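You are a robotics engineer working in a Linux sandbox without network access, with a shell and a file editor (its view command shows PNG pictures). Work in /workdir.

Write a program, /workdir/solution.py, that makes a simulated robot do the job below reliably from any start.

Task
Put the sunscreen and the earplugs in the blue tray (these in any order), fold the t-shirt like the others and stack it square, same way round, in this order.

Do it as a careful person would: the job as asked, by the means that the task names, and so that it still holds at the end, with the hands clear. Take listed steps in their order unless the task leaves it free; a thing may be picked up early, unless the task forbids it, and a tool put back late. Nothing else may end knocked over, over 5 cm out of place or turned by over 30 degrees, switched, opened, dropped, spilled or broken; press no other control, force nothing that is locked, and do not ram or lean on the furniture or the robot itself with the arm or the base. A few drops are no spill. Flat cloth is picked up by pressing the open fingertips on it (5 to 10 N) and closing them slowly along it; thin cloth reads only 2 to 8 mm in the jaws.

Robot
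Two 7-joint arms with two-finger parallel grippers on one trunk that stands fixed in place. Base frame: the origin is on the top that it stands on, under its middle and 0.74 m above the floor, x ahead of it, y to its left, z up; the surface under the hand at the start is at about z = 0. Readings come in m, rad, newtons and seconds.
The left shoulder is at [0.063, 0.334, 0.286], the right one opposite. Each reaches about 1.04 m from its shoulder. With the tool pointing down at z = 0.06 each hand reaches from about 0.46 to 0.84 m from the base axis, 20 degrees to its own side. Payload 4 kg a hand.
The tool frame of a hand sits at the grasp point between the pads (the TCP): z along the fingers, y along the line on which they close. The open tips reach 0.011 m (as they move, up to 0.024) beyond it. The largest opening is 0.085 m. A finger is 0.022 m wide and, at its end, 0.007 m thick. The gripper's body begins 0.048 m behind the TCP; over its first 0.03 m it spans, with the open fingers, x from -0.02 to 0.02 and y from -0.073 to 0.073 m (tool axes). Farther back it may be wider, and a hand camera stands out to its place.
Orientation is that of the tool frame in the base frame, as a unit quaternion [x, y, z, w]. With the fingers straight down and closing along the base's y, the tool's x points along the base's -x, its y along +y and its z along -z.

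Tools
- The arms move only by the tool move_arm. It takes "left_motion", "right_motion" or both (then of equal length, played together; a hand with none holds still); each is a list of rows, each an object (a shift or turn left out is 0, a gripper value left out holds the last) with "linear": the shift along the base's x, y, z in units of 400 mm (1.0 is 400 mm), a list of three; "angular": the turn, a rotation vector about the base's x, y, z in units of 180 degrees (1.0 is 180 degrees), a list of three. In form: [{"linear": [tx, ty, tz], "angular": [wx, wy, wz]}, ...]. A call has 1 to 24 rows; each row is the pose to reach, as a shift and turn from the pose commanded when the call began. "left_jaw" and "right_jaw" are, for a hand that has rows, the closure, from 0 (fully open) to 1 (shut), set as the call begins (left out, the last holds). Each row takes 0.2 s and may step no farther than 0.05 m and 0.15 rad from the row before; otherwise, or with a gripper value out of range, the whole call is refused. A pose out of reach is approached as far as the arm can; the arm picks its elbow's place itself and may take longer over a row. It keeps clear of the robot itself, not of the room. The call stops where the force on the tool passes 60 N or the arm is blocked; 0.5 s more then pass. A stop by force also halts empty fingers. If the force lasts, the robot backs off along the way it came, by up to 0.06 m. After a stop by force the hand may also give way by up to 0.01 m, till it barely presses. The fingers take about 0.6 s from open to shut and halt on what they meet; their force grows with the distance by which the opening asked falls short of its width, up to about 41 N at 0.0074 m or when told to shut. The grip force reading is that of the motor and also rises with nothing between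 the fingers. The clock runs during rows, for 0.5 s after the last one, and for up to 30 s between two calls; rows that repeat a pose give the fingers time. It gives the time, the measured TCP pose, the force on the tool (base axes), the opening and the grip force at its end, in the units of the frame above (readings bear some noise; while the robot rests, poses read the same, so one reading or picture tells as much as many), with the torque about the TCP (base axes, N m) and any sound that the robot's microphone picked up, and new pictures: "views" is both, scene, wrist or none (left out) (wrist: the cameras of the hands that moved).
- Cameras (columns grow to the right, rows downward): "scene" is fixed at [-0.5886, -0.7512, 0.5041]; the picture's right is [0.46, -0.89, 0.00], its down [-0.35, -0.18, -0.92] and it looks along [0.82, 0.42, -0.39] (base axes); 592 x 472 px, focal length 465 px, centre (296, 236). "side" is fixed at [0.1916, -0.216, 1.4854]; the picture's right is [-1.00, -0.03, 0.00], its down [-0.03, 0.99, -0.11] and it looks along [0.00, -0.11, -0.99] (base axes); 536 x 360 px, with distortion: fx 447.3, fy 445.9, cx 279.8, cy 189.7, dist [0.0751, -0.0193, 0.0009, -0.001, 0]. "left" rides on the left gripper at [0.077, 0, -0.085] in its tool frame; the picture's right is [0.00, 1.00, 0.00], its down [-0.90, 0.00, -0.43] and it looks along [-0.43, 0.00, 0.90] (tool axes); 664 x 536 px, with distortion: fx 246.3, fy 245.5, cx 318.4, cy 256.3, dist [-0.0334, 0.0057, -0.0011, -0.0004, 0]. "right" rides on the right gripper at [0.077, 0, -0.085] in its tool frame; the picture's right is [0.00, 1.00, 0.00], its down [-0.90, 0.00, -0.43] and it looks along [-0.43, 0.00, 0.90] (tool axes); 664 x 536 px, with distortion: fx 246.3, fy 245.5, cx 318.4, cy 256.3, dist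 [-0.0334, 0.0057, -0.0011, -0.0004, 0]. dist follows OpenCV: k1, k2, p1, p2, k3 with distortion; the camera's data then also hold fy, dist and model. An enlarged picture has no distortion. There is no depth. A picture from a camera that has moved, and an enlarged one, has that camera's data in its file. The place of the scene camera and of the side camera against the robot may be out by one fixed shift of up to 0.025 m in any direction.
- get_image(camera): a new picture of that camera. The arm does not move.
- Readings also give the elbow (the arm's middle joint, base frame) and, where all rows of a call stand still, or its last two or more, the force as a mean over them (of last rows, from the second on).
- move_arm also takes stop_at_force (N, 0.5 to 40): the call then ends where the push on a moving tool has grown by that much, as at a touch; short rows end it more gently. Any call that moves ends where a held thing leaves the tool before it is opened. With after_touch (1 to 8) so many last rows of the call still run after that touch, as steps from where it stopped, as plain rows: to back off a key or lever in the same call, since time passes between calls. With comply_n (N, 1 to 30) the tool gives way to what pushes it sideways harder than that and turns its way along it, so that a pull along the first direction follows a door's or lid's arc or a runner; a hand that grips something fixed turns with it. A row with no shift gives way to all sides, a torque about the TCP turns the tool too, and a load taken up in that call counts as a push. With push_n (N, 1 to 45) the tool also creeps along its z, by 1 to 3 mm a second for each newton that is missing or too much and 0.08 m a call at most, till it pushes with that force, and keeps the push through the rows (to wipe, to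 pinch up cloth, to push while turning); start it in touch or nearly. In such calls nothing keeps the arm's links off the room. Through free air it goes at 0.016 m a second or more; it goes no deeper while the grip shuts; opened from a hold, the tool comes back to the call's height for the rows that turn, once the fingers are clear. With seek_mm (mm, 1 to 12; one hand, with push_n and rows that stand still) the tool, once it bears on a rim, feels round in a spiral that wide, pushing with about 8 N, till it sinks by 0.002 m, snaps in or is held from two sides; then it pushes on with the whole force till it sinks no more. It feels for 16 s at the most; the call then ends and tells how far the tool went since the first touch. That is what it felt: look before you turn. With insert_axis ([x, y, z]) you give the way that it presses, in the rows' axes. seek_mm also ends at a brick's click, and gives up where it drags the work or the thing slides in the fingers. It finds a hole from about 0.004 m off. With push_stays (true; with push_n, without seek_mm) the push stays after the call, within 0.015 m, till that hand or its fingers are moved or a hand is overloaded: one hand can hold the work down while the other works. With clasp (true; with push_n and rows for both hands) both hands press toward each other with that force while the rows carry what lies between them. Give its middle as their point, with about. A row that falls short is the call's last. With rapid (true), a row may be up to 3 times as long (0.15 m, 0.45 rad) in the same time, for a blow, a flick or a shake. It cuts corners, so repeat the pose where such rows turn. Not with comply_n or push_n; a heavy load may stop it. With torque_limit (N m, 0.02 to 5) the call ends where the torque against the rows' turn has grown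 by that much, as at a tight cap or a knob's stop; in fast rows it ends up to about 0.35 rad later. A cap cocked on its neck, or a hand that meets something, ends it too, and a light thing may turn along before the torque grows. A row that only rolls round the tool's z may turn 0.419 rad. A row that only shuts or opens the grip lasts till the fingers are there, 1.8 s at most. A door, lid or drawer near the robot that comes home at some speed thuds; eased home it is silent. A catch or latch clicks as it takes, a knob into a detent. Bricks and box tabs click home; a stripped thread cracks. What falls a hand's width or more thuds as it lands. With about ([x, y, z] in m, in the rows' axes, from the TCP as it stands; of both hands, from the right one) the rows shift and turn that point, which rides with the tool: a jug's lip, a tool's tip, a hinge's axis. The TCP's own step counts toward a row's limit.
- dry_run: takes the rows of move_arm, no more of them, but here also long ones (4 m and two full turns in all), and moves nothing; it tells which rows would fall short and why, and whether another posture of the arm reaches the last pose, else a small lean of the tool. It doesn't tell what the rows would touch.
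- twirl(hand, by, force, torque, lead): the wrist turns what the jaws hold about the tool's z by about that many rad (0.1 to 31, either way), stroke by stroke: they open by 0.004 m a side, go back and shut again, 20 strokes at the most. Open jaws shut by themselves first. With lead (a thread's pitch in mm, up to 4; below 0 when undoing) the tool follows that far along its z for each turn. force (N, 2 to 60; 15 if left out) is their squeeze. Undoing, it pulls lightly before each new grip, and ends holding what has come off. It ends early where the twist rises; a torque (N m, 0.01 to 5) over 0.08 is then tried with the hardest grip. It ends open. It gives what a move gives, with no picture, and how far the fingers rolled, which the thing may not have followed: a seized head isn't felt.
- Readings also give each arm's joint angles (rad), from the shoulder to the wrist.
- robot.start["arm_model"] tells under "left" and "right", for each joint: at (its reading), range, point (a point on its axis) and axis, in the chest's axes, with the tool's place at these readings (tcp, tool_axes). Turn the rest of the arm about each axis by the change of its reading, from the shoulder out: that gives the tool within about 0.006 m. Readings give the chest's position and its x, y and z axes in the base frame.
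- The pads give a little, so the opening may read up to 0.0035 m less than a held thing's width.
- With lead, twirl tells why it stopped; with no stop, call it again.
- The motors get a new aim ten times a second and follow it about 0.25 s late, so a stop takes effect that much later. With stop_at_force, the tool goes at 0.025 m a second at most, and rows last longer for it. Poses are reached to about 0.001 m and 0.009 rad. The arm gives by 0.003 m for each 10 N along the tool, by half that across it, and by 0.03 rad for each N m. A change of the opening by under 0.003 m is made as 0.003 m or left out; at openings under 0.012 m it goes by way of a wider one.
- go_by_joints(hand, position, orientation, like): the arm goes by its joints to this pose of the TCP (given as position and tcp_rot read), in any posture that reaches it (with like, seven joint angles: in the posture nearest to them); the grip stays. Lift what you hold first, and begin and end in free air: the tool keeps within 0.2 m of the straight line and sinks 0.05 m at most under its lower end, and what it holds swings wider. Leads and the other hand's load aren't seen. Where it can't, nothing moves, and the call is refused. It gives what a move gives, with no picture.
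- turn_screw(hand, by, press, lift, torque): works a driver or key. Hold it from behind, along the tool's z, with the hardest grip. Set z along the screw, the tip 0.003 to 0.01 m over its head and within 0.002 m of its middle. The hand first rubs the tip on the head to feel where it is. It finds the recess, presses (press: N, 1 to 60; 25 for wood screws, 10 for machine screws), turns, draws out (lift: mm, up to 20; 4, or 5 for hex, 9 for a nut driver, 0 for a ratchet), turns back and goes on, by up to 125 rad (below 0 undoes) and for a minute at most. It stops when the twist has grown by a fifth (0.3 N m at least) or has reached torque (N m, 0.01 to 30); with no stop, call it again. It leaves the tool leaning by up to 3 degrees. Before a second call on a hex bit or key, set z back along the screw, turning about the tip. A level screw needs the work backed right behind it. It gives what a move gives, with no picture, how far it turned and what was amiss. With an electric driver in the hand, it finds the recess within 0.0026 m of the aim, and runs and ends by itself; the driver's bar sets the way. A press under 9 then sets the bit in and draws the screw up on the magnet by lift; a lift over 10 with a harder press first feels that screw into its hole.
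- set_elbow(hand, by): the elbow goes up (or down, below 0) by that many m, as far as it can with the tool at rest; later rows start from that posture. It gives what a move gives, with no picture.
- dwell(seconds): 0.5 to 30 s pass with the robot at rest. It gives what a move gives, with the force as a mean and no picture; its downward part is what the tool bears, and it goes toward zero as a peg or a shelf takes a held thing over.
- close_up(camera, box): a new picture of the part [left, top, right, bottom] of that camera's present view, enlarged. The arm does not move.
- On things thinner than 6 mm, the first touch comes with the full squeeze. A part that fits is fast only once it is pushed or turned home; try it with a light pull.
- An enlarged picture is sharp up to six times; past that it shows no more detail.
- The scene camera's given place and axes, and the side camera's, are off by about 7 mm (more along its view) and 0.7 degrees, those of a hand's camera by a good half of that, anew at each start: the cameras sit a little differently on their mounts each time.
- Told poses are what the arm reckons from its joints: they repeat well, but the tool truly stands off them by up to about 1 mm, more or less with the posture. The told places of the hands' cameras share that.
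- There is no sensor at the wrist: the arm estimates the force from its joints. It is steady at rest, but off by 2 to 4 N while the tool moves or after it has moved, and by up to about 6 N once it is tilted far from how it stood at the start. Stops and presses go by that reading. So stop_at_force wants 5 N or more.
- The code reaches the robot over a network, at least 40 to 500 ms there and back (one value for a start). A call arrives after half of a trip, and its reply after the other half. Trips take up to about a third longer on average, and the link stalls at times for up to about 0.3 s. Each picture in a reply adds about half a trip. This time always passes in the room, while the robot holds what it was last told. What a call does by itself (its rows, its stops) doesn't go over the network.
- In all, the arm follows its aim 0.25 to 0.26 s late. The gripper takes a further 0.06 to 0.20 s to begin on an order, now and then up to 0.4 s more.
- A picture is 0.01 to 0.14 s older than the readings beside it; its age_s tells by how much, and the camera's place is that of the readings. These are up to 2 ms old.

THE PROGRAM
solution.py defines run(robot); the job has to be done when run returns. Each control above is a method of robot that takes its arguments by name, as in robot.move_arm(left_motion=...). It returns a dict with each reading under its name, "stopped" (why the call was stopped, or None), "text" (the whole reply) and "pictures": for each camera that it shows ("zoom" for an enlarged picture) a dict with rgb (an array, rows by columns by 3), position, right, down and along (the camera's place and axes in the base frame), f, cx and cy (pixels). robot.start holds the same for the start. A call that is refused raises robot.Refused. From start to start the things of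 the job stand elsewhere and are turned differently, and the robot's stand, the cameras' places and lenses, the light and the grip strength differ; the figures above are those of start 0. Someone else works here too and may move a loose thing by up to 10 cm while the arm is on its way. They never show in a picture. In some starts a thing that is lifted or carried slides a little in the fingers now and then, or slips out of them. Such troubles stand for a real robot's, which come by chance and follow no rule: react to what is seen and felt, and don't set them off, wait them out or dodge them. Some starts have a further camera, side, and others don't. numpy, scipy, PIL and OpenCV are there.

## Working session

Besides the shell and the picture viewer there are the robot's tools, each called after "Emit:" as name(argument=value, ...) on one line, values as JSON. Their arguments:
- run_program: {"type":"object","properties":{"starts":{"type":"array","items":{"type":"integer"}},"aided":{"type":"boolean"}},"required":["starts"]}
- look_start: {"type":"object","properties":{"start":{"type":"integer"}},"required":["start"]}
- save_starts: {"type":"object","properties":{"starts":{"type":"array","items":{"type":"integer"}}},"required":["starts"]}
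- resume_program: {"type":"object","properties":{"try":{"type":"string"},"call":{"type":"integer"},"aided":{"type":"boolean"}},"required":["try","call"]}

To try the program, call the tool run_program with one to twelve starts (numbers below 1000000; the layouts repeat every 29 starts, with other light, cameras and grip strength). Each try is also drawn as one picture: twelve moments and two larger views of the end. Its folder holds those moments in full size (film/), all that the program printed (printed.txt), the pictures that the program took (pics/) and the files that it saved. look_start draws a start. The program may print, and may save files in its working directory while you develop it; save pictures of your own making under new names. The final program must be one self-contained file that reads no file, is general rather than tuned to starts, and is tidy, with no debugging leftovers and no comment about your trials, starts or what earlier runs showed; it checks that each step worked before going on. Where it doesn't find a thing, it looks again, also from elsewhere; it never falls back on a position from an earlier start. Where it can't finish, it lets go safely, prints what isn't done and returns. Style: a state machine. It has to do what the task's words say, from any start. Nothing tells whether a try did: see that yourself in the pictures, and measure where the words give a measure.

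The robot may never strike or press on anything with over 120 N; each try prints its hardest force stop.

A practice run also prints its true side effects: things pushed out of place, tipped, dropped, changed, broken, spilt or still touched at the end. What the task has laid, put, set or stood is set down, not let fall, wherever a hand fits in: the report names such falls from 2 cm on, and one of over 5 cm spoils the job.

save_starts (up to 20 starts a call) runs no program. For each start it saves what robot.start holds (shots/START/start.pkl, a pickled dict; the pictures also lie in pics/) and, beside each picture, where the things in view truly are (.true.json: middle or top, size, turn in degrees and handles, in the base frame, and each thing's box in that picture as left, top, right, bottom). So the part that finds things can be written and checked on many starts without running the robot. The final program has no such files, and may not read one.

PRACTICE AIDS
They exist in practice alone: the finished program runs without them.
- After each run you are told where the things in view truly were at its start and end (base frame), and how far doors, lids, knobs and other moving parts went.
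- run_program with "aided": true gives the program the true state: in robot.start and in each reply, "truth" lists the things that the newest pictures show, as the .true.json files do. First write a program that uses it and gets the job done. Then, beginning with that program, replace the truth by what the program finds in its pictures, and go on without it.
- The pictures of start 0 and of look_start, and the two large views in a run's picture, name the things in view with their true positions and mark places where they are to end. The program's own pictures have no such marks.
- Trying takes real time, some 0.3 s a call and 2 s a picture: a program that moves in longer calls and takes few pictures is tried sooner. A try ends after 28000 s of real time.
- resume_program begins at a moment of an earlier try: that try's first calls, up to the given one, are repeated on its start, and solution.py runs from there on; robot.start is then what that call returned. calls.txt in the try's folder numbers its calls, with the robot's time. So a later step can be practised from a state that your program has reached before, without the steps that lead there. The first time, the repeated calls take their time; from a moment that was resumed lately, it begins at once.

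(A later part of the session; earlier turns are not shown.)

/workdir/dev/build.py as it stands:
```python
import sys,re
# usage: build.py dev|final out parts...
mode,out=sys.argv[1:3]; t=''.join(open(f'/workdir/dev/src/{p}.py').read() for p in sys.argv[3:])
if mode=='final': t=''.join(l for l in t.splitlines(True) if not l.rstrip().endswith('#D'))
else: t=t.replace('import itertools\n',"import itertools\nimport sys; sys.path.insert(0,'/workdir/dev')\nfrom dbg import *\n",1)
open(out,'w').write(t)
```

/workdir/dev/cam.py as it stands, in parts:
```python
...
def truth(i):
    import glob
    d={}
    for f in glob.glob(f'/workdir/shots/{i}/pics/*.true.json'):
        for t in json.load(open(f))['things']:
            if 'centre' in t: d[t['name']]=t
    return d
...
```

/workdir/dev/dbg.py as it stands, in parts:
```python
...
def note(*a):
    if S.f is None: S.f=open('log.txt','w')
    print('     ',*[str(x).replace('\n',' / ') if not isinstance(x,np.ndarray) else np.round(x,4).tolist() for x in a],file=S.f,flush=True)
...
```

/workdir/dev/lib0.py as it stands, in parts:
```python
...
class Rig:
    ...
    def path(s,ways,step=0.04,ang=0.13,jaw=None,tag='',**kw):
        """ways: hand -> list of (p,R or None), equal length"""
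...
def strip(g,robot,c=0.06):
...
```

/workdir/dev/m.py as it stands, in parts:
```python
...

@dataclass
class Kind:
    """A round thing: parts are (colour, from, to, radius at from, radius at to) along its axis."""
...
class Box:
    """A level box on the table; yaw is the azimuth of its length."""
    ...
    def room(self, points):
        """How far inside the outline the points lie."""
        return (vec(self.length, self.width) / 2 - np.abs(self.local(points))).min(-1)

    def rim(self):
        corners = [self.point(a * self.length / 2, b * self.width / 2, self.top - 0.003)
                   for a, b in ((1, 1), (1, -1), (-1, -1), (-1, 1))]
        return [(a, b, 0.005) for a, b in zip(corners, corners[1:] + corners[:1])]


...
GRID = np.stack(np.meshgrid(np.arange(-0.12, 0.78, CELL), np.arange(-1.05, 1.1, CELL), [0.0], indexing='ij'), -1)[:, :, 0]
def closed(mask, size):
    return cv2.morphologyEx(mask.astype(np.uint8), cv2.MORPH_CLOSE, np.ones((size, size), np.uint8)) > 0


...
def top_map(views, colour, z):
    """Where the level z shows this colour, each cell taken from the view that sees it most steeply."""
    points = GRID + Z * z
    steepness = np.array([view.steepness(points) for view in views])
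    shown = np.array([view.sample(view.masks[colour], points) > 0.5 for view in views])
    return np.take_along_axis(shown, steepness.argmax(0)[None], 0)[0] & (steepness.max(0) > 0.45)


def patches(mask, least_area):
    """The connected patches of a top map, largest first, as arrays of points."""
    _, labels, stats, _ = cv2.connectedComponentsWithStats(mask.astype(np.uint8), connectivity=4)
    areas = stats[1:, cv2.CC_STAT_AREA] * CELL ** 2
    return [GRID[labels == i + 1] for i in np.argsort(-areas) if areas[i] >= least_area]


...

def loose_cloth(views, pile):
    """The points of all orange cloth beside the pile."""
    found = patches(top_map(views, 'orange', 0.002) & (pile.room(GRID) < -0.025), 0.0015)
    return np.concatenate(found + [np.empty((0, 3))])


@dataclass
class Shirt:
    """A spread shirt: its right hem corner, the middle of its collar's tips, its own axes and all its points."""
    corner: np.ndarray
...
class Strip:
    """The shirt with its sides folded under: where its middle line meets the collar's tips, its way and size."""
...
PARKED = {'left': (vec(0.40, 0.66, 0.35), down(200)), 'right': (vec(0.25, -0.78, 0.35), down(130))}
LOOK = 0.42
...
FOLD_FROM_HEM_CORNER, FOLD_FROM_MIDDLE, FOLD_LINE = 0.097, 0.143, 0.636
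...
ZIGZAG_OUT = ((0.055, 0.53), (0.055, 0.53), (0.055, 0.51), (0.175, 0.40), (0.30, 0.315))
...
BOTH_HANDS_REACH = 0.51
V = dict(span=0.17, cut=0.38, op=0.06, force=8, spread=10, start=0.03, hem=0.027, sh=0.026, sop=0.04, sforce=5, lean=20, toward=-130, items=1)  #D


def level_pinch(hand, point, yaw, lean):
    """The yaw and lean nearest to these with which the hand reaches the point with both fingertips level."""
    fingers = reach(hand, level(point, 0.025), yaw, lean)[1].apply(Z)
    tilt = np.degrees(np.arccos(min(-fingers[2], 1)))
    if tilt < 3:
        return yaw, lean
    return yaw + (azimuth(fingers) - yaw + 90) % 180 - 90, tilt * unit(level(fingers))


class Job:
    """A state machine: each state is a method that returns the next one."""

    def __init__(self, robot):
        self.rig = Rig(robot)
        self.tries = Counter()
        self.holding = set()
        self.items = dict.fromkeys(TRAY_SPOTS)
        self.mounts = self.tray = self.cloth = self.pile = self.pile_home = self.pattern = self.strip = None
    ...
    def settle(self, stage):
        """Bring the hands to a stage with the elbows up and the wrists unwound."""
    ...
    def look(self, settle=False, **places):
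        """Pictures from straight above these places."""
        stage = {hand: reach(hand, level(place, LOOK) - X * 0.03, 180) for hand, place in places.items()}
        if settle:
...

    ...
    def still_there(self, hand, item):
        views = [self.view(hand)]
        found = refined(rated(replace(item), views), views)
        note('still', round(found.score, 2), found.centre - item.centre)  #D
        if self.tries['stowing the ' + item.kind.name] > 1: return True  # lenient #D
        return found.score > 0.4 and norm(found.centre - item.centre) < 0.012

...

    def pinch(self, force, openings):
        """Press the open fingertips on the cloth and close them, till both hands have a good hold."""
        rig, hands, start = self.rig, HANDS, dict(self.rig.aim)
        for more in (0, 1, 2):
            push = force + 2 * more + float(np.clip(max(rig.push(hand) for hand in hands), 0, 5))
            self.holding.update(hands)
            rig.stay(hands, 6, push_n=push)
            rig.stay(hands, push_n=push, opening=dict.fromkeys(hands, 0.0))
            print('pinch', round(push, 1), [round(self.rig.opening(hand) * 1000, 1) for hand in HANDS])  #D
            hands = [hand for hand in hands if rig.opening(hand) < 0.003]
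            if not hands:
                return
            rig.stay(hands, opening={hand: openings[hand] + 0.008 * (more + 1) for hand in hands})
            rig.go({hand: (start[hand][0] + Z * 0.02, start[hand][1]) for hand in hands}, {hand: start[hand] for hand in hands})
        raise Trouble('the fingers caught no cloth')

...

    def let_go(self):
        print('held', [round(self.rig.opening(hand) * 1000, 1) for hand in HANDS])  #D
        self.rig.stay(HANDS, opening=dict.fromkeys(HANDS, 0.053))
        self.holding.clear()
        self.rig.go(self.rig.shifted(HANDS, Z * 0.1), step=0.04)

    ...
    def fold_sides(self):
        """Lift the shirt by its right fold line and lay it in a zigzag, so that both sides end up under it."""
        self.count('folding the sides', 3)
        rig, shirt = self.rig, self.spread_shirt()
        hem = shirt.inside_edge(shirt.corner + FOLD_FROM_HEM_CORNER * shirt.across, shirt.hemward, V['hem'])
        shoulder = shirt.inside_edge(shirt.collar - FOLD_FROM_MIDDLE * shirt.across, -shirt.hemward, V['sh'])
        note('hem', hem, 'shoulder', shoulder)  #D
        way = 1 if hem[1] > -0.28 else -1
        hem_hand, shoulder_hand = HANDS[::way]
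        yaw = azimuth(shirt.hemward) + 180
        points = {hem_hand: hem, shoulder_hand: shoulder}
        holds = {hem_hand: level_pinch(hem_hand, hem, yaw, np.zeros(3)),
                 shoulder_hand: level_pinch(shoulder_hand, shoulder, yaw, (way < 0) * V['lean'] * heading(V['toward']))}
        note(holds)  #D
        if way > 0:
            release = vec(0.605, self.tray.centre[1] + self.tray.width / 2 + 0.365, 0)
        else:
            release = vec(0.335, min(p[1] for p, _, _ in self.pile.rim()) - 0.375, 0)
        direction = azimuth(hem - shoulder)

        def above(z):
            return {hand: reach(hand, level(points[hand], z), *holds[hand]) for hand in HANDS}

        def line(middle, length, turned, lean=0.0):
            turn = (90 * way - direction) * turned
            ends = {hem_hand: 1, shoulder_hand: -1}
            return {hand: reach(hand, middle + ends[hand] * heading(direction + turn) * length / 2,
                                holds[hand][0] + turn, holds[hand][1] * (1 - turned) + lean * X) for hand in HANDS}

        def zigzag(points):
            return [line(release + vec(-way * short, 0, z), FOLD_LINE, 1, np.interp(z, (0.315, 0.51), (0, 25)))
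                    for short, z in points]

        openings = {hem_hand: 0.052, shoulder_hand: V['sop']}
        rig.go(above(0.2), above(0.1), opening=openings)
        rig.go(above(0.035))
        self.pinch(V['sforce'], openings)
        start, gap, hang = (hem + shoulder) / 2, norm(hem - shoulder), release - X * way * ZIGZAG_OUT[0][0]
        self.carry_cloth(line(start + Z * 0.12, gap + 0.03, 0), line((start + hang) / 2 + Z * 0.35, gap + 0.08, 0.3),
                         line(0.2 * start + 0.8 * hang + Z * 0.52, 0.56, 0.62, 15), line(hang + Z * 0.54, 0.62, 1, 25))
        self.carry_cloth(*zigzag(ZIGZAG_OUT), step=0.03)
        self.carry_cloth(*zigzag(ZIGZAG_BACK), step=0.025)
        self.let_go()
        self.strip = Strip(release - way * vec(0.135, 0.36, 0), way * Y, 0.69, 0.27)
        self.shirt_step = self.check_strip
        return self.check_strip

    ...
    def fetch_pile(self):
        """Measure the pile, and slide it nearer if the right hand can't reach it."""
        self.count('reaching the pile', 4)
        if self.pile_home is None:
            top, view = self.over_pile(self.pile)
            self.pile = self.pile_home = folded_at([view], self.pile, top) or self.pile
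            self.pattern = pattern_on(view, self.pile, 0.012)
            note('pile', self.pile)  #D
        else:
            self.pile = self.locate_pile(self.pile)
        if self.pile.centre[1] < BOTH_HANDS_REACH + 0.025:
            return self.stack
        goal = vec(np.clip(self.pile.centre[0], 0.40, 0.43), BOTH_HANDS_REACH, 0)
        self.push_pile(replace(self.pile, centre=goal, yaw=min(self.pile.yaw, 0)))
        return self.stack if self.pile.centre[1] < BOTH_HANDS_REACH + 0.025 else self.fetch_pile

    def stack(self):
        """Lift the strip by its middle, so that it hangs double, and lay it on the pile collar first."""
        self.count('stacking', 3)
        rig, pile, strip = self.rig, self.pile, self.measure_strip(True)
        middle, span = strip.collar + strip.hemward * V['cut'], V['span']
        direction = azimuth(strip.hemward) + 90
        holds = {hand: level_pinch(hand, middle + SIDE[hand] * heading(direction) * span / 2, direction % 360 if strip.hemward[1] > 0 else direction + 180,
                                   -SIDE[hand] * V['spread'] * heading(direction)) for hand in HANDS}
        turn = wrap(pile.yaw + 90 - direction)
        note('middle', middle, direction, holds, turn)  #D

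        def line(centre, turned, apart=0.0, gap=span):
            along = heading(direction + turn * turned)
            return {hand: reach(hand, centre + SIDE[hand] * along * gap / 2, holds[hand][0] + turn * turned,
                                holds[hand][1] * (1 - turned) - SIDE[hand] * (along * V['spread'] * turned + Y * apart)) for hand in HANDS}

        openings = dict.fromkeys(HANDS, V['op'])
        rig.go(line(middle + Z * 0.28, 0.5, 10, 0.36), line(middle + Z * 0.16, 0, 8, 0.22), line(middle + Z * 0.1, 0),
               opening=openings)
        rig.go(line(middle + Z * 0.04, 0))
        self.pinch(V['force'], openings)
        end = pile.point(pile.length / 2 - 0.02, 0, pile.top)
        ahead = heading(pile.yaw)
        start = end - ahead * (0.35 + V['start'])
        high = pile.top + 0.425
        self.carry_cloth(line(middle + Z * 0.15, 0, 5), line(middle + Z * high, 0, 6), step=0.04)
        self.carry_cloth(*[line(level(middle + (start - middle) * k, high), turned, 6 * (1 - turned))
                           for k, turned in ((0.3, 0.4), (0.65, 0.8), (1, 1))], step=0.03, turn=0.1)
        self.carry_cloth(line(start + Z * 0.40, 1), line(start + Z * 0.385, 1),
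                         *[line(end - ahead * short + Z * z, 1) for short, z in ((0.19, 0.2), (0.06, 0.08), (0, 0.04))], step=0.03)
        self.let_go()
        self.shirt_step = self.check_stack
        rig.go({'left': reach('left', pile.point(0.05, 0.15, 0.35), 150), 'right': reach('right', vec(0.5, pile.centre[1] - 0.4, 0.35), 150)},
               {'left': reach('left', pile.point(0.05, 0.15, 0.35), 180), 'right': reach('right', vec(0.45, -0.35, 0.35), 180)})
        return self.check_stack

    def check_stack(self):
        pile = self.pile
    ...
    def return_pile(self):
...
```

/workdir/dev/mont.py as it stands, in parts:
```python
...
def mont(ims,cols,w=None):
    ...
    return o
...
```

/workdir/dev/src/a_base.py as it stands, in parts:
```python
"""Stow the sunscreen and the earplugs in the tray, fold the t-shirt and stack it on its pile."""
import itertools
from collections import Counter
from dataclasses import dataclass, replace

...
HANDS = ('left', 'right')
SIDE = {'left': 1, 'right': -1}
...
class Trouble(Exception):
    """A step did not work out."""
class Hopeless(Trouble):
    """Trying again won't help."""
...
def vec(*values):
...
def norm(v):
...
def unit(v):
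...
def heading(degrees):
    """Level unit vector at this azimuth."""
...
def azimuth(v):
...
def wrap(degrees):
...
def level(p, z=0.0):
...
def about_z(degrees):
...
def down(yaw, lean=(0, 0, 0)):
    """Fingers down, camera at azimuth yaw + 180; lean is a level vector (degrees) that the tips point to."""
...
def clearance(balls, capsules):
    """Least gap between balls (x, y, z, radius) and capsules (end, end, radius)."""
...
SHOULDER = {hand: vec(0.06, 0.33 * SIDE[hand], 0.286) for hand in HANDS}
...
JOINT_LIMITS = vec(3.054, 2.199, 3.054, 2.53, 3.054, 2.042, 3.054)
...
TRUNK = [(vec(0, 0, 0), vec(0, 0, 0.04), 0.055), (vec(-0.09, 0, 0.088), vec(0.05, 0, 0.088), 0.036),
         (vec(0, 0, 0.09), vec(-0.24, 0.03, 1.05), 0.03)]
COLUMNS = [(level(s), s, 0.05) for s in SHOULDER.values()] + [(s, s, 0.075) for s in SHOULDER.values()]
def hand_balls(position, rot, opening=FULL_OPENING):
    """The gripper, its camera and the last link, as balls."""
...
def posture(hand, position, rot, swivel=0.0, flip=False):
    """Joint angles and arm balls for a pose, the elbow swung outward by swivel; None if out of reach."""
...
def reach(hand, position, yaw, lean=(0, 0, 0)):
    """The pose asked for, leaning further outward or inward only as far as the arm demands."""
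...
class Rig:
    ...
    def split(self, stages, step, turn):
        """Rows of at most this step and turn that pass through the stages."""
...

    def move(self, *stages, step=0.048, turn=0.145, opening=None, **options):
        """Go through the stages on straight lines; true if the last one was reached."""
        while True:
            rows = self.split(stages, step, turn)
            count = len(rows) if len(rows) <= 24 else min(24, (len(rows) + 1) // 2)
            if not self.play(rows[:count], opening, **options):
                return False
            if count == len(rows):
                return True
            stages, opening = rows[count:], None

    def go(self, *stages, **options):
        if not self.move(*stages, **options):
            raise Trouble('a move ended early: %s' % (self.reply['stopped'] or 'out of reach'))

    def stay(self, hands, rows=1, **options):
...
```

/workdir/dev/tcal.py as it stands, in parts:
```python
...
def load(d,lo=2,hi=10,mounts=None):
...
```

View /workdir/dev/o.png

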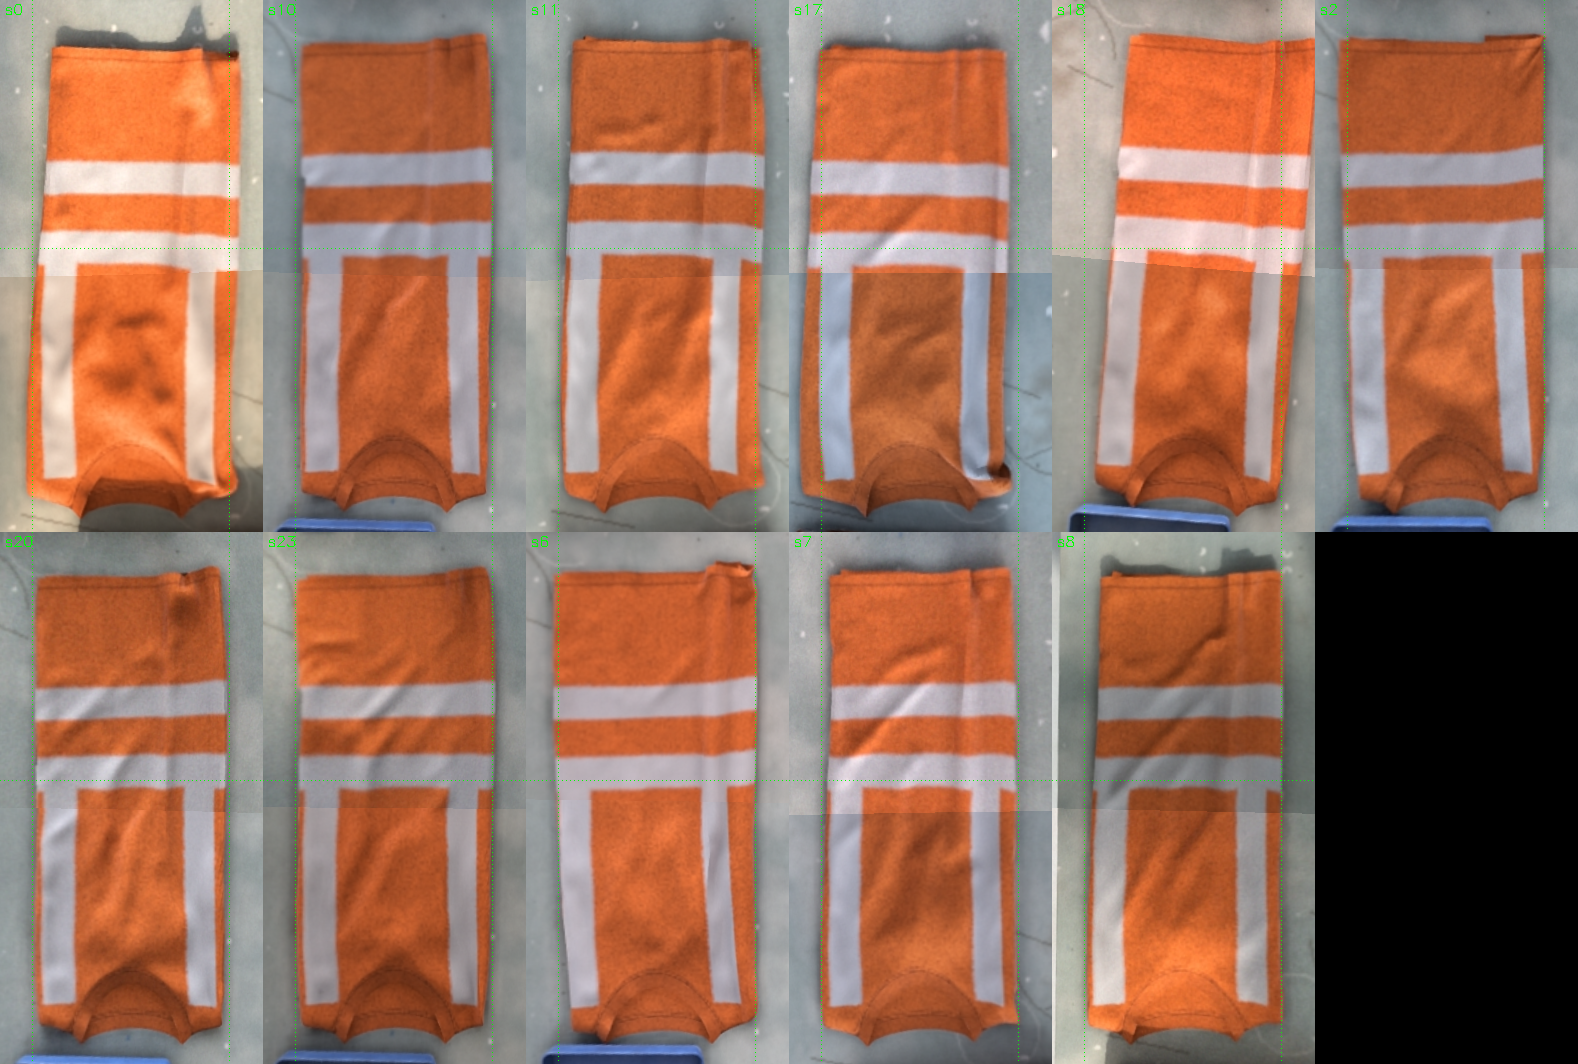

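```bash
cd /workdir/dev; python - <<'E'
import pickle,glob,re,numpy as np
first=True
for f in sorted(glob.glob('/workdir/runs/014_*/stack*.pkl')):
    D=pickle.load(open(f,'rb')); T=D['truth']; T=T.get('things',T) if isinstance(T,dict) else T
    if first:
        for t in T: print(t)
        first=False
    for t in T:
        if t['name']=='orange t-shirt': print(f.split('/')[-2],{k:t[k] for k in t if k in('size','yaw','centre')}, np.round(D['pile'][0],3),np.round(D['pile'][1:],3))
E
cd ../runs; grep -h "still" 014_*/log.txt | awk '{print $2}' | tr '\n' ' '; echo; grep -c "still" 014_*/log.txt; grep "strip Box" 014_start18/log.txt; grep -m1 "Box(centre" 014_start18/log.txt | cut -c1-330
```

```text
{'name': 'sunscreen', 'centre': [0.085, -0.174, 0.056], 'size': [0.042, 0.042, 0.112], 'yaw': 50.0, 'tilt': 0, 'foot_top_z': [0.0, 0.112]}
{'name': 'blue tray', 'top': [0.44, -0.73, 0.004], 'size': [0.16, 0.21], 'yaw': 90.0}
{'name': 'earplugs', 'centre': [0.081, -0.612, 0.023], 'size': [0.051, 0.051, 0.046], 'yaw': 139.0, 'tilt': 0, 'foot_top_z': [0.0, 0.046]}
{'name': 'orange t-shirt', 'centre': [0.374, 0.309, 0.054], 'corners': [[0.204, 0.149, 0.038], [0.524, 0.163, 0.069], [0.539, 0.43, 0.049], [0.177, 0.463, 0.039]], 'top_z': 0.083, 'own_corners': [[0.301, 0.237, 0.048], [0.331, 0.351, 0.049], [0.263, 0.368, 0.049], [0.257, 0.273, 0.048]], 'lies_open': 0.33, 'neck': [0.157, 0.316, 0.046]}
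{'name': 'folded orange t-shirt', 'centre': [0.366, 0.308, 0.029], 'size': [0.286, 0.372, 0.02], 'yaw': 92.0, 'tilt': 0, 'foot_top_z': [0.02, 0.039]}
{'name': 'blue tray', 'centre': [0.44, -0.73, 0.02], 'size': [0.17, 0.22, 0.04], 'yaw': 90.0, 'tilt': 0, 'foot_top_z': [0.0, 0.04]}
{'name': 'padlock', 'centre': [0.08, -0.47, 0.008], 'size': [0.04, 0.062, 0.015], 'yaw': -93.0, 'tilt': 0, 'foot_top_z': [0.0, 0.015]}
{'name': 'folded orange t-shirt', 'centre': [0.37, 0.314, 0.01], 'size': [0.286, 0.372, 0.02], 'yaw': 90.0, 'tilt': 0, 'foot_top_z': [0.0, 0.02]}
014_start0 {'centre': [0.374, 0.309, 0.054]} [0.37  0.306 0.   ] [0.428 0.356 0.288 0.036]
014_start11 {'centre': [0.449, 0.338, 0.053]} [0.441 0.33  0.   ] [5.44  0.356 0.287 0.034]
014_start17 {'centre': [0.461, 0.327, 0.05]} [0.453 0.326 0.   ] [-1.637  0.357  0.288  0.03 ]
014_start2 {'centre': [0.456, 0.511, 0.054]} [0.44  0.506 0.   ] [2.    0.354 0.285 0.034]
014_start6 {'centre': [0.411, 0.509, 0.052]} [0.4   0.506 0.   ] [0.5   0.358 0.287 0.032]
014_start7 {'centre': [0.396, 0.367, 0.051]} [0.384 0.368 0.   ] [9.462 0.354 0.286 0.034]
014_start8 {'centre': [0.405, 0.389, 0.054]} [0.395 0.385 0.   ] [-3.576  0.357  0.287  0.034]
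0.92 0.84 0.8 0.96 0.96 0.9 0.92 0.95 0.74 0.95 0.96 0.88 0.89 0.93 0.91 0.92 0.83 0.49 0.71 0.7 0.71 0.96 0.95 0.96 0.92 0.93 0.9 0.95 0.96 0.96 0.89 0.93 0.94 0.78 0.47 0.53 
014_start0/log.txt:0
014_start10/log.txt:6
014_start11/log.txt:6
014_start17/log.txt:6
014_start18/log.txt:6
014_start2/log.txt:0
014_start20/log.txt:0
014_start23/log.txt:6
014_start25/log.txt:0
014_start6/log.txt:0
014_start7/log.txt:6
014_start8/log.txt:0
      strip Box(centre=array([0.46617222, 0.33562729, 0.        ]), yaw=94.62716293334961, length=1.1802660484313965, width=0.3249619264602661, top=0.0) edges -0.156 0.12 tips [-0.5809, 0.0321]
      Box(centre=array([ 0.44099995, -0.33000001,  0.        ]), yaw=0.0, length=0.21999999475479126, width=0.16599997472763062, top=0.04) Box(centre=array([0.40441149, 0.71322262, 0.        ]), yaw=-8.455024719238281, length=0.3596645851135254, width=0.28630846333503723, top=np.float64(0.036)) {'sunscreen': Item(kind=Kind(name=
```

```bash
cd /workdir/dev; cat > tc.py <<'E'
import pickle,glob,re,sys,numpy as np
for f in sorted(glob.glob(f'/workdir/runs/{sys.argv[1]}_*/stack*.pkl')):
    D=pickle.load(open(f,'rb')); T=D['truth']
    if not T: continue
    T=T.get('things',T) if isinstance(T,dict) else T
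    s=[t for t in T if t['name']=='orange t-shirt'][0]; P=[t for t in T if t['name'].startswith('folded') and t['centre'][2]>0.02]
    c,y=(np.array(P[0]['centre']),P[0]['yaw']-90) if P else (D['pile'][0]-[0.004,0,0],D['pile'][1])
    a=np.radians(y); R=np.array([[np.cos(a),-np.sin(a)],[np.sin(a),np.cos(a)]])
    L=lambda p:' '.join('(%4d,%4d)'%tuple(q) for q in np.round((np.atleast_2d(p)[:,:2]-c[:2])@R*1000))
    t=open(f.rsplit('/',1)[0]+'/printed.txt').read(); sp=re.findall(r"'tag': '([^']*)'",t) or re.findall(r"'span': ([\d.]+)",t)
    print(f.split('/')[-2][9:].ljust(4),f[-5],sp[0] if sp else '','' if P else '~','corners',L(s['corners']),'top',s['top_z'],'neck',L(s['neck']),'hem',L(s['own_corners'][:2]),'open',s['lies_open'])
E
python tc.py 014; cd ../runs; sed -n '/STATE stack/,/STATE check_stack/p' 014_start11/log.txt | cut -c1-200 | tail -16 | head -11; python - <<'E'
import re
t=open('/workdir/runs/014_start23/calls.txt').read(); print(t[-600:])
E
```

```text
0    1 0.16  corners (-167,-153) ( 153,-150) ( 177, 116) (-183, 162) top 0.083 neck (-209,  15) hem ( -67, -69) ( -33,  44) open 0.33
11   1 0.16  corners (-178, 161) (-147,-157) ( 170,-133) ( 170, 123) top 0.081 neck (-186,  17) hem ( -88, -68) ( -78,  37) open 0.31
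17   1 0.2  corners (-160,-165) ( 170,-129) ( 190, 133) (-175, 171) top 0.086 neck (-192,   4) hem ( -82,-129) ( -39,  93) open 0.34
2    1 0.2  corners (-164, 155) (-146,-144) ( 171,-120) ( 179, 139) top 0.081 neck (-176,   8) hem ( -96,-107) ( -98,  86) open 0.3
6    1 0.18  corners (-166, 157) (-141,-152) ( 169,-130) ( 175, 136) top 0.08 neck (-177,  10) hem ( -94,-145) (-103,  90) open 0.32
7    1 0.18  corners (-168, 165) (-155,-153) ( 175,-122) ( 189, 114) top 0.082 neck (-183,  -4) hem ( -85,-119) ( -58,  81) open 0.32
8    1 0.2  corners (-142,-162) ( 163,-135) ( 182, 104) (-160, 171) top 0.081 neck (-182,  11) hem (-104,-108) ( -78,  98) open 0.32
      TROUBLE a move ended early: out of reach
[113 t=208.1 w=1302] | l [0.531, 0.457, 0.254] F[1.7, 0.3, 0.3] o52.9 g0 | r [0.545, 0.079, 0.267] F[0.0, -1.3, -1.4] o53.3 g0  left hand out of reach, approached as far as the arm can: row 11 (row 11
[114 t=208.9 w=1303] | l [0.531, 0.457, 0.254] F[1.6, 0.4, 0.2] o52.9 g0 | r [0.545, 0.08, 0.267] F[0.0, -1.3, -1.3] o53.3 g0 
      STATE survey
[115 t=220.3 w=1315] | l [0.45, 0.62, 0.42] F[0.0, 0.3, -0.3] o52.9 g0 | r [0.545, 0.08, 0.267] F[0.0, -1.3, -1.3] o53.3 g0 
      like [-0.64, 0.44, 0.0, 0.94, -0.0, 1.77, 0.64] got [-0.625, 0.435, 0.037, 0.939, -0.017, 1.77, 0.654]
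[116 t=223.9 w=1320] | l [0.45, 0.62, 0.42] F[0.1, 0.4, -0.2] o52.9 g0 | r [0.45, -0.58, 0.42] F[-0.1, -1.2, 0.1] o53.3 g0 
      like [-0.57, 0.37, 0.0, 1.03, 0.0, 1.74, 0.57] got [-0.595, 0.374, -0.031, 1.031, 0.007, 1.737, 0.569]
[117 t=225.2 w=1321] | l [0.45, 0.62, 0.42] F[0.1, 0.6, 0.4] o85.1 g0 | r [0.45, -0.58, 0.42] F[0.2, -0.7, 0.6] o85.1 g0 
[120 t=228.0 w=1327] | l [0.45, 0.22, 0.42] F[1.2, 1.1, -0.3] o85.1 g0 | r [0.45, -0.179, 0.419] F[0.9, -1.9, 1.0] o85.1 g0 
[123 t=231.0 w=1333] | l [0.27, 0.15, 0.32] F[1.8, 0.6, 0.8] o85.1 g0 | r [0.27, -0.151, 0.32] F[-1.4, 0.2, 2.8] o85.1 g0 
263.3 s move_arm
133 263.4 s get_image
134 263.5 s get_image
135 266.2 s move_arm
136 266.3 s get_image
137 266.4 s get_image
138 270.3 s move_arm
139 270.4 s get_image
140 270.4 s get_image
141 275.6 s move_arm
142 275.6 s get_image
143 278.7 s go_by_joints
144 282.1 s go_by_joints
145 282.9 s move_arm
146 282.9 s get_image
147 283.0 s get_image
148 284.7 s go_by_joints
149 286.2 s go_by_joints
150 287.0 s move_arm
151 287.0 s get_image
152 287.1 s get_image
153 289.2 s go_by_joints
154 291.1 s go_by_joints
155 291.8 s move_arm
156 291.9 s get_image
157 292.0 s get_image
158 293.3 s move_arm
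```

```bash
cd /workdir/runs; ls 014_start11/film 014_start8/film | tr '\n' ' '; cd ../dev; python - <<'E'
import glob,cv2
from mont import mont
ims=[]
for s in (11,17,7):
    fs=sorted(glob.glob(f'/workdir/runs/014_start{s}/pics/*_left.png'))
    for f in (fs[-2],fs[-1]):
        im=cv2.imread(f); cv2.putText(im,f's{s} {f[-12:]}',(5,15),0,0.5,(0,255,0),1); ims.append(im[:420])
cv2.imwrite('o.png',mont([cv2.resize(i,None,fx=0.8,fy=0.8,interpolation=cv2.INTER_AREA) for i in ims],3))
E
```

```text
014_start11/film: 00_0s.png 01_18s.png 02_38s.png 03_58s.png 04_83s.png 05_102s.png 06_116s.png 07_142s.png 08_170s.png 09_201s.png 10_235s.png 11_264s.png  014_start8/film: 00_0s.png 01_15s.png 02_22s.png 03_44s.png 04_58s.png 05_66s.png 06_79s.png 07_88s.png 08_101s.png 09_116s.png 10_124s.png 11_136s.png 
```

View /workdir/runs/014_start11/film.png

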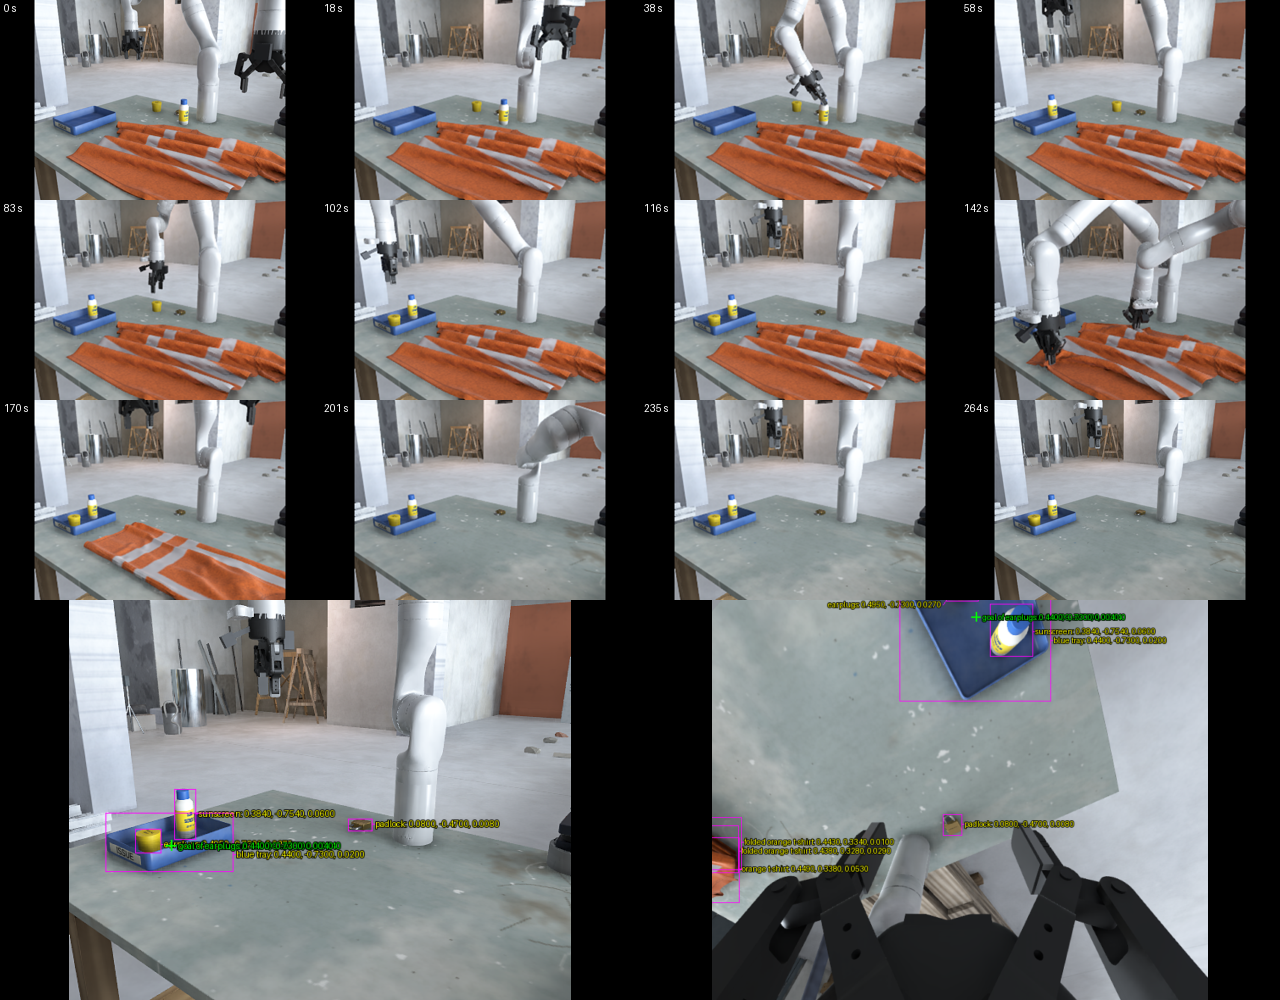

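```bash
cd /workdir/dev; grep -h "middle \[" ../runs/014_start{11,0,23,2}/log.txt | cut -c1-260; python - <<'E'
import re
p='src/a_base.py'; t=open(p).read()
t=t.replace("import itertools\n","import itertools\nimport re\n",1)
old=t[t.index("    def move(self, *stages"):t.index("    def go(self")]
new='''    def move(self, *stages, step=0.048, turn=0.145, opening=None, shortfalls=0, **options):
        """Go through the stages on straight lines, passing over so many rows out of reach; true if it got there."""
        while stages:
            rows = self.split(stages, step, turn)
            count = len(rows) if len(rows) <= 24 else min(24, (len(rows) + 1) // 2)
            if not self.play(rows[:count], opening, **options):
                short = re.search(r'out of reach.*?row (\\d+)', self.reply['text'])
                if self.reply['stopped'] or not (short and shortfalls):
                    return False
                count, shortfalls = int(short.group(1)) + 1, shortfalls - 1
            stages, opening = rows[count:], None
        return True

'''
t=t.replace(old,new)
open(p,'w').write(t)

p='src/b_see.py'; t=open(p).read()
old=t[t.index("def loose_cloth("):t.index("@dataclass\nclass Shirt")]
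new='''def loose_cloth(views, pile):
    """The orange points of the largest piece of cloth beside the pile."""
    orange = top_map(views, 'orange', 0.002) & (pile.room(GRID) < -0.025)
    _, pieces = cv2.connectedComponents(closed(orange, 45).astype(np.uint8))
    largest = np.bincount(pieces[orange], minlength=1).argmax()
    return np.concatenate(patches(orange & (pieces == largest), 0.0015) + [np.empty((0, 3))])


'''
t=t.replace(old,new)
open(p,'w').write(t)

p='src/c_plan.py'; t=open(p).read()
t+='''

def level_pinch(hand, point, yaw, turning_cost):
    """The yaw and lean, as near to this yaw and to upright as the reach allows, that keep both fingertips level."""
    point = level(point, 0.025)
    ways = itertools.product(range(-60, 61, 4), range(-32, 33, 2))
    for turn, lean in sorted(ways, key=lambda way: turning_cost * abs(way[0]) + abs(way[1])):
        hold = yaw + turn, lean * heading(yaw + turn)
        if posture(hand, point, down(*hold)) and clearance(hand_balls(point, down(*hold)), COLUMNS) > 0.06:
            return hold
    raise Hopeless('the cloth lies out of reach')
'''
open(p,'w').write(t)

p='src/d_job.py'; t=open(p).read()
t=t.replace(t[t.index("def level_pinch("):t.index("class Job:")],"")
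old=t[t.index("    def pinch(self"):t.index("    def let_go(self)")]
new='''    def pinch(self, hand, point, hold, opening, force):
        """Press the open fingertips on the cloth at the point and close them, till they have a good hold."""
        rig = self.rig
        for more in (0, 1, 2):
            rig.go({hand: reach(hand, point + Z * 0.1, *hold)}, opening={hand: opening + 0.006 * more})
            rig.go({hand: reach(hand, point + Z * 0.036, *hold)})
            push = force + 1.5 * more + float(np.clip(rig.push(hand), 0, 5))
            rig.stay([hand], 6, push_n=push)
            self.holding.add(hand)
            rig.stay([hand], push_n=push, opening={hand: 0.0})
            print('pinch', hand, round(push, 1), round(rig.opening(hand) * 1000, 1))  #D
            if rig.opening(hand) > 0.0028:
                return
            rig.stay([hand], opening={hand: opening})
        raise Trouble('the fingers caught no cloth')

    def carry_cloth(self, *stages, **options):
        self.rig.go(*stages, shortfalls=10, **options)
        if min(self.rig.opening(hand) for hand in self.holding) < 0.001:
            raise Trouble('the cloth slipped out of the fingers')

'''
t=t.replace(old,new)
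old=t[t.index("        yaw = azimuth(shirt.hemward) + 180\n"):t.index("        self.carry_cloth(*zigzag(ZIGZAG_OUT)")]
new='''        yaw = azimuth(shirt.hemward) + 180
        holds = {hem_hand: level_pinch(hem_hand, hem, yaw, 0.6),
                 shoulder_hand: level_pinch(shoulder_hand, shoulder, yaw + V['syaw'], 0.6)}
        note(holds)  #D

        self.settle({hem_hand: PARKED[hem_hand]})
        rig.go({shoulder_hand: reach(shoulder_hand, shoulder + Z * 0.2, *holds[shoulder_hand])})
        self.pinch(shoulder_hand, shoulder, holds[shoulder_hand], V['sop'], V['sforce'])
        if way < 0:
            shoulder = shoulder + vec(0.02, 0.06, 0)
            holds[shoulder_hand] = holds[shoulder_hand][0], 20 * heading(-130)
            self.carry_cloth({shoulder_hand: reach(shoulder_hand, shoulder + Z * 0.07, *holds[shoulder_hand])}, step=0.03)
        rig.go({hem_hand: reach(hem_hand, hem + Z * 0.24, *holds[hem_hand])})
        self.pinch(hem_hand, hem, holds[hem_hand], 0.052, 5)

        if way > 0:
            release = vec(0.605, self.tray.centre[1] + self.tray.width / 2 + 0.365, 0)
        else:
            release = vec(V['bx'], min(p[1] for p, _, _ in self.pile.rim()) - 0.375, 0)
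        direction = azimuth(hem - shoulder)

        def line(middle, length, turned, lean=0.0):
            turn = (90 * way - direction) * turned
            ends = {hem_hand: 1, shoulder_hand: -1}
            return {hand: reach(hand, middle + ends[hand] * heading(direction + turn) * length / 2,
                                holds[hand][0] + turn, holds[hand][1] * (1 - turned) + lean * X) for hand in HANDS}

        def zigzag(points):
            return [line(release + vec(-way * short, 0, z), FOLD_LINE, 1, np.interp(z, (0.315, 0.51), (0, 25)))
                    for short, z in points]

        start, gap, hang = (hem + shoulder) / 2, norm(hem - shoulder), release - X * way * ZIGZAG_OUT[0][0]
        self.carry_cloth(line(start + Z * 0.12, gap + 0.03, 0), line((start + hang) / 2 + Z * 0.35, gap + 0.08, 0.3),
                         line(0.2 * start + 0.8 * hang + Z * 0.52, 0.56, 0.62, 15), line(hang + Z * 0.54, 0.62, 1, 25))
'''
t=t.replace(old,new)
t=t.replace("Strip(release - way * vec(0.135, 0.36, 0)","Strip(release - way * vec(0.135, 0.35, 0)")
t=t.replace("yaw=min(self.pile.yaw, 0)))","yaw=0.0))")
old=t[t.index("        middle, span = strip.collar"):t.index("        end = pile.point(pile.length / 2")]
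new='''        middle, span = strip.collar + strip.hemward * V['cut'], V['span']
        far, near = HANDS[::-1] if strip.hemward[1] > 0 else HANDS
        outward = SIDE[far] * np.cross(Z, strip.hemward)
        yaw, turn = azimuth(outward) + 180, wrap(pile.yaw - azimuth(strip.hemward))
        far_hold = level_pinch(far, middle + outward * span / 2, yaw, 2.0)
        note('middle', middle, yaw, far_hold, turn)  #D

        def line(centre, turned, gap=span):
            stage = {}
            for hand, side, first_yaw in ((far, 1, far_hold[0]), (near, -1, yaw)):
                way = side * about_z(turn * turned).apply(outward)
                point, now = centre + way * gap / 2, first_yaw + (yaw + turn - first_yaw) * turned
                stage[hand] = reach(hand, point, max(now, azimuth(point - SHOULDER[hand]) + 25), -V['spread'] * way)
            return stage

        self.settle({near: PARKED[near]})
        rig.go({far: reach(far, middle + outward * span / 2 + Z * 0.2, *far_hold)})
        self.pinch(far, middle + outward * span / 2, far_hold, V['op'], V['force'])
        self.carry_cloth({far: line(middle + Z * 0.04, 0)[far]}, turn=0.1)
        rig.go({near: line(middle + Z * 0.24, 0, span + 0.16)[near]})
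        self.pinch(near, middle - outward * span / 2, (yaw, V['spread'] * outward), V['op'], V['force'])

'''
t=t.replace(old,new)
t=t.replace("""        self.carry_cloth(line(middle + Z * 0.15, 0, 5), line(middle + Z * high, 0, 6), step=0.04)
        self.carry_cloth(*[line(level(middle + (start - middle) * k, high), turned, 6 * (1 - turned))
""","""        self.carry_cloth(line(middle + Z * 0.15, 0), line(middle + Z * high, 0), step=0.04)
        self.carry_cloth(*[line(level(middle + (start - middle) * k, high), turned)
""")
old=t[t.index("        rig.go({'left': reach('left', pile.point(0.05, 0.15, 0.35), 150)"):t.index("        return self.check_stack\n\n    def check_stack")]
new='''        rig.move(line(level(end, 0.27) - ahead * 0.05, 1, 0.4))
        self.settle({'right': reach('right', vec(0.45, -0.35, LOOK), 180), 'left': reach('left', level(pile.centre, LOOK), 180)})
'''
t=t.replace(old,new)
t=t.replace("V = dict(span=0.17, cut=0.38, op=0.06, force=8, spread=10, start=0.03, hem=0.027, sh=0.026, sop=0.04, sforce=5, lean=20, toward=-130, items=1)",
 "V = dict(span=0.16, cut=0.37, op=0.06, force=8, spread=13, start=0.025, hem=0.027, sh=0.026, sop=0.048, sforce=6, syaw=10, bx=0.30, items=1)")
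t=t.replace("        if self.tries['stowing the ' + item.kind.name] > 1: return True  # lenient #D\n","")
open(p,'w').write(t)
E
python build.py dev m.py a_base b_see c_plan d_job
cat > mock.py <<'E'
import sys; sys.path.insert(0,'/workdir/dev')
import m, cam; from m import *
m.note=m.trace=lambda *a: None; m.print=lambda *a: None
class R:
    class Refused(Exception): pass
    start={h+k:v for h in HANDS for k,v in (('_position',[0.45,0.4*SIDE[h],0.42]),('_tcp_rot',[1,0,0,0]),('_opening',0.085),('_contact_force',[0,0,0]))}
class MR(Rig):
    def __init__(s): s.robot=R; s.aim={h:reach(h,vec(0.45,0.4*SIDE[h],0.42),180) for h in HANDS}; s.o=dict.fromkeys(HANDS,0.085); s.worst={}; s.reply={'stopped':None,'text':''}; s.n=0; s.phase=''; s.q={}
    def pose(s,h): return s.aim[h]
    def opening(s,h): return max(s.o[h],0.005)
    def push(s,h): return 0
    def w(s,k,v):
        k=(s.phase,k)
        if k not in s.worst or v<s.worst[k][0]: s.worst[k]=(v,s.n)
    def check(s,jump=False):
        B={}
        for h in HANDS:
            p=posture(h,*s.aim[h])
            if p is None: s.w('reach '+h[0],-1); return
            for j in (1,3,4,5,6): s.w(f'{h[0]}q{j+1}',np.degrees(JOINT_LIMITS[j]-abs(p[0][j])))
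            if not jump and h in s.q and np.abs(p[0]-s.q[h])[4:].max()>2: s.w('wrap '+h[0],-1)
            s.q[h]=p[0]; B[h]=np.r_[p[1],hand_balls(*s.aim[h],s.opening(h))]
            s.w('trunk',1000*clearance(B[h],TRUNK+[COLUMNS[i] for i in ((1,3) if h=='left' else (0,2))]))
        s.w('arms',1000*clearance(B['left'],[(b[:3],b[:3],b[3]) for b in B['right']]))
    def play(s,rows,opening=None,**o):
        s.o.update(opening or {}); s.n+=1
        for r in rows: s.aim.update(r); s.check()
        return True
    def swing(s,h,pose,joints=None): s.aim[h]=pose; s.q.pop(h,None); return True
def run1(i):
    T=cam.truth(i); j=Job.__new__(Job); j.rig=MR(); j.tries=Counter(); j.holding=set(); j.mounts=None
    sh=T['orange t-shirt']; c=np.array(sh['own_corners']); c[:,2]=0; ac=unit(c[1]-c[0]); hw=np.cross(ac,Z)
    ty=round(sh['centre'][1]-0.46,2); ty=min((-0.33,-0.43,-0.68,-0.73,-0.78),key=lambda y:abs(y-ty)); ty=T.get('blue tray',{}).get('centre',[0,ty])[1]
    j.tray=Box(vec(0.44,ty,0),0,0.22,0.17,0.04); P=T.get('folded orange t-shirt')
    j.pile=Box(level(P['centre']),P['yaw']-90,0.356,0.286,0.034) if P else Box(vec(0.41,ty+1.04,0),(-11,11)[i%2],0.356,0.286,0.034)
    class Sh(Shirt):
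        def inside_edge(s,st,out,ins): return st-out*ins if out@hw>0 else st+hw*(0.02+ins)
    j.spread_shirt=lambda: Sh(c[0],level(sh['neck'])-hw*0.017,ac,hw,None)
    j.view=lambda h: None
    j.rig.phase='Z'; j.fold_sides()
    def ms(settle):
        mid=j.strip.collar+j.strip.hemward*0.35; j.look(settle,left=mid+Y*0.2,right=mid-Y*0.2); return j.strip
    j.measure_strip=ms; ms(False); j.rig.phase='P'
    j.pile_home=j.pile; j.locate_pile=lambda e:e; j.fetch_pile()
    j.rig.phase='S'; j.stack(); j.rig.phase='P'; j.return_pile()
    return ty,j
if __name__=='__main__':
    V.update(eval(sys.argv[1]) if len(sys.argv)>1 else {})
    for i in (map(int,sys.argv[2:]) if len(sys.argv)>2 else range(29)):
        notes=[]; m.note=lambda *a: notes.append(a)
        try: ty,j=run1(i)
        except Trouble as e: print(i,e); continue
        H=[n[0] for n in notes if isinstance(n[0],dict)][0]; F=[n[3] for n in notes if n[0]=='middle'][0]
        print(i,ty,' '.join(f'{h[0]:.0f}/{norm(h[1]):.0f}' for h in (*H.values(),F)),'|',' '.join(f'{k[0]}:{k[1]}={v[0]:.0f}@{v[1]}' for k,v in j.rig.worst.items() if v[0]<(30 if k[1] in('arms','trunk') else 9)))
E
python mock.py
```

```text
      middle [0.4541, -0.2368, 0.0] -0.9353561401367188 {'left': (249.07600045858032, array([ -4.02880065, -10.53714012,   0.        ])), 'right': (179.06464385986328, array([12.99826774, -0.21221615,  0.        ]))} 96.37567567825317
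      middle [0.4623, -0.244, 0.0] -0.42917633056640625 {'left': (257.41905572054736, array([ -2.71337745, -12.15794517,   0.        ])), 'right': (179.5708236694336, array([12.9996353 , -0.09737611,  0.        ]))} 90.85674339532852
      middle [0.4812, 0.1499, 0.0] 181.54815542697906 {'left': (181.54815542697906, array([8.99671474, 0.2431541 , 0.        ])), 'right': (149.2543335875913, array([-5.36021351,  3.18844303,  0.        ]))} -90.04815542697906
      middle [0.4789, 0.046, 0.0] 181.4878704547882 {'left': (181.4878704547882, array([5.99797707, 0.15579192, 0.        ])), 'right': (181.4878704547882, array([-5.99797707, -0.15579192,  0.        ]))} -89.48787045478821
0 -0.73 182/0 216/20 180/4 | S:lq6=1@32 S:rq4=3@27 S:arms=26@31
1 -0.33 185/0 195/0 180/0 | S:arms=17@33 S:reach r=-1@34
2 -0.43 183/10 193/0 180/0 | S:arms=17@33 S:reach r=-1@37
3 -0.33 185/0 195/0 180/0 | S:arms=17@33 S:reach r=-1@34
4 -0.33 182/0 192/0 180/0 | S:arms=17@33 S:reach r=-1@34
5 -0.33 187/0 197/0 180/0 | S:arms=17@33 S:reach r=-1@34
6 -0.43 183/12 193/0 180/0 | S:arms=17@33 S:reach r=-1@37
7 -0.68 185/0 195/20 180/0 | S:lq6=3@32 S:rq4=4@27 S:arms=24@31 S:reach r=-1@35
8 -0.68 185/0 195/20 180/0 | S:rq4=3@27 S:arms=24@33 S:reach r=-1@35
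9 -0.73 185/0 223/20 180/2 | S:lq6=2@32 S:rq4=4@27 S:arms=25@31 S:reach r=-1@35
10 -0.33 183/0 193/0 180/0 | S:arms=17@33 S:reach r=-1@34
11 -0.73 185/0 211/20 180/0 | S:rq4=4@27 S:arms=24@31 S:reach r=-1@35
12 -0.33 184/0 194/0 180/0 | S:arms=17@33 S:reach r=-1@34
13 -0.33 184/0 194/0 180/0 | S:arms=17@33 S:reach r=-1@34
14 -0.33 182/0 192/0 180/0 | S:arms=17@33 S:reach r=-1@34
15 -0.33 183/0 193/0 180/0 | S:arms=17@33 S:reach r=-1@34
16 -0.73 183/0 217/20 180/8 | S:lq6=0@32 S:rq4=3@27 S:arms=26@31
17 -0.73 182/0 208/20 180/2 | S:rq4=4@27 S:arms=25@31 S:reach r=-1@35
18 -0.33 184/0 194/0 180/0 | S:arms=17@33 S:reach r=-1@34
19 -0.43 185/6 195/0 180/0 | S:arms=17@33 S:reach r=-1@37
20 -0.33 187/0 197/0 180/0 | S:arms=17@33 S:reach r=-1@34
21 -0.33 183/0 193/0 180/0 | S:arms=17@33 S:reach r=-1@34
22 -0.33 186/0 196/0 180/0 | S:arms=17@33 S:reach r=-1@34
23 -0.33 183/0 193/0 180/0 | S:arms=17@33 S:reach r=-1@34
24 -0.33 184/0 194/0 180/0 | S:arms=17@33 S:reach r=-1@34
25 -0.78 185/0 227/20 180/24 | S:lq6=-2@32 S:rq4=3@26 S:arms=19@27 S:reach r=-1@26
26 -0.68 185/0 195/20 180/0 | S:rq4=3@27 S:arms=24@33 S:reach r=-1@35
27 -0.33 186/0 196/0 180/0 | S:arms=17@33 S:reach r=-1@34
28 -0.33 182/0 192/0 180/0 | S:arms=17@33 S:reach r=-1@34
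```

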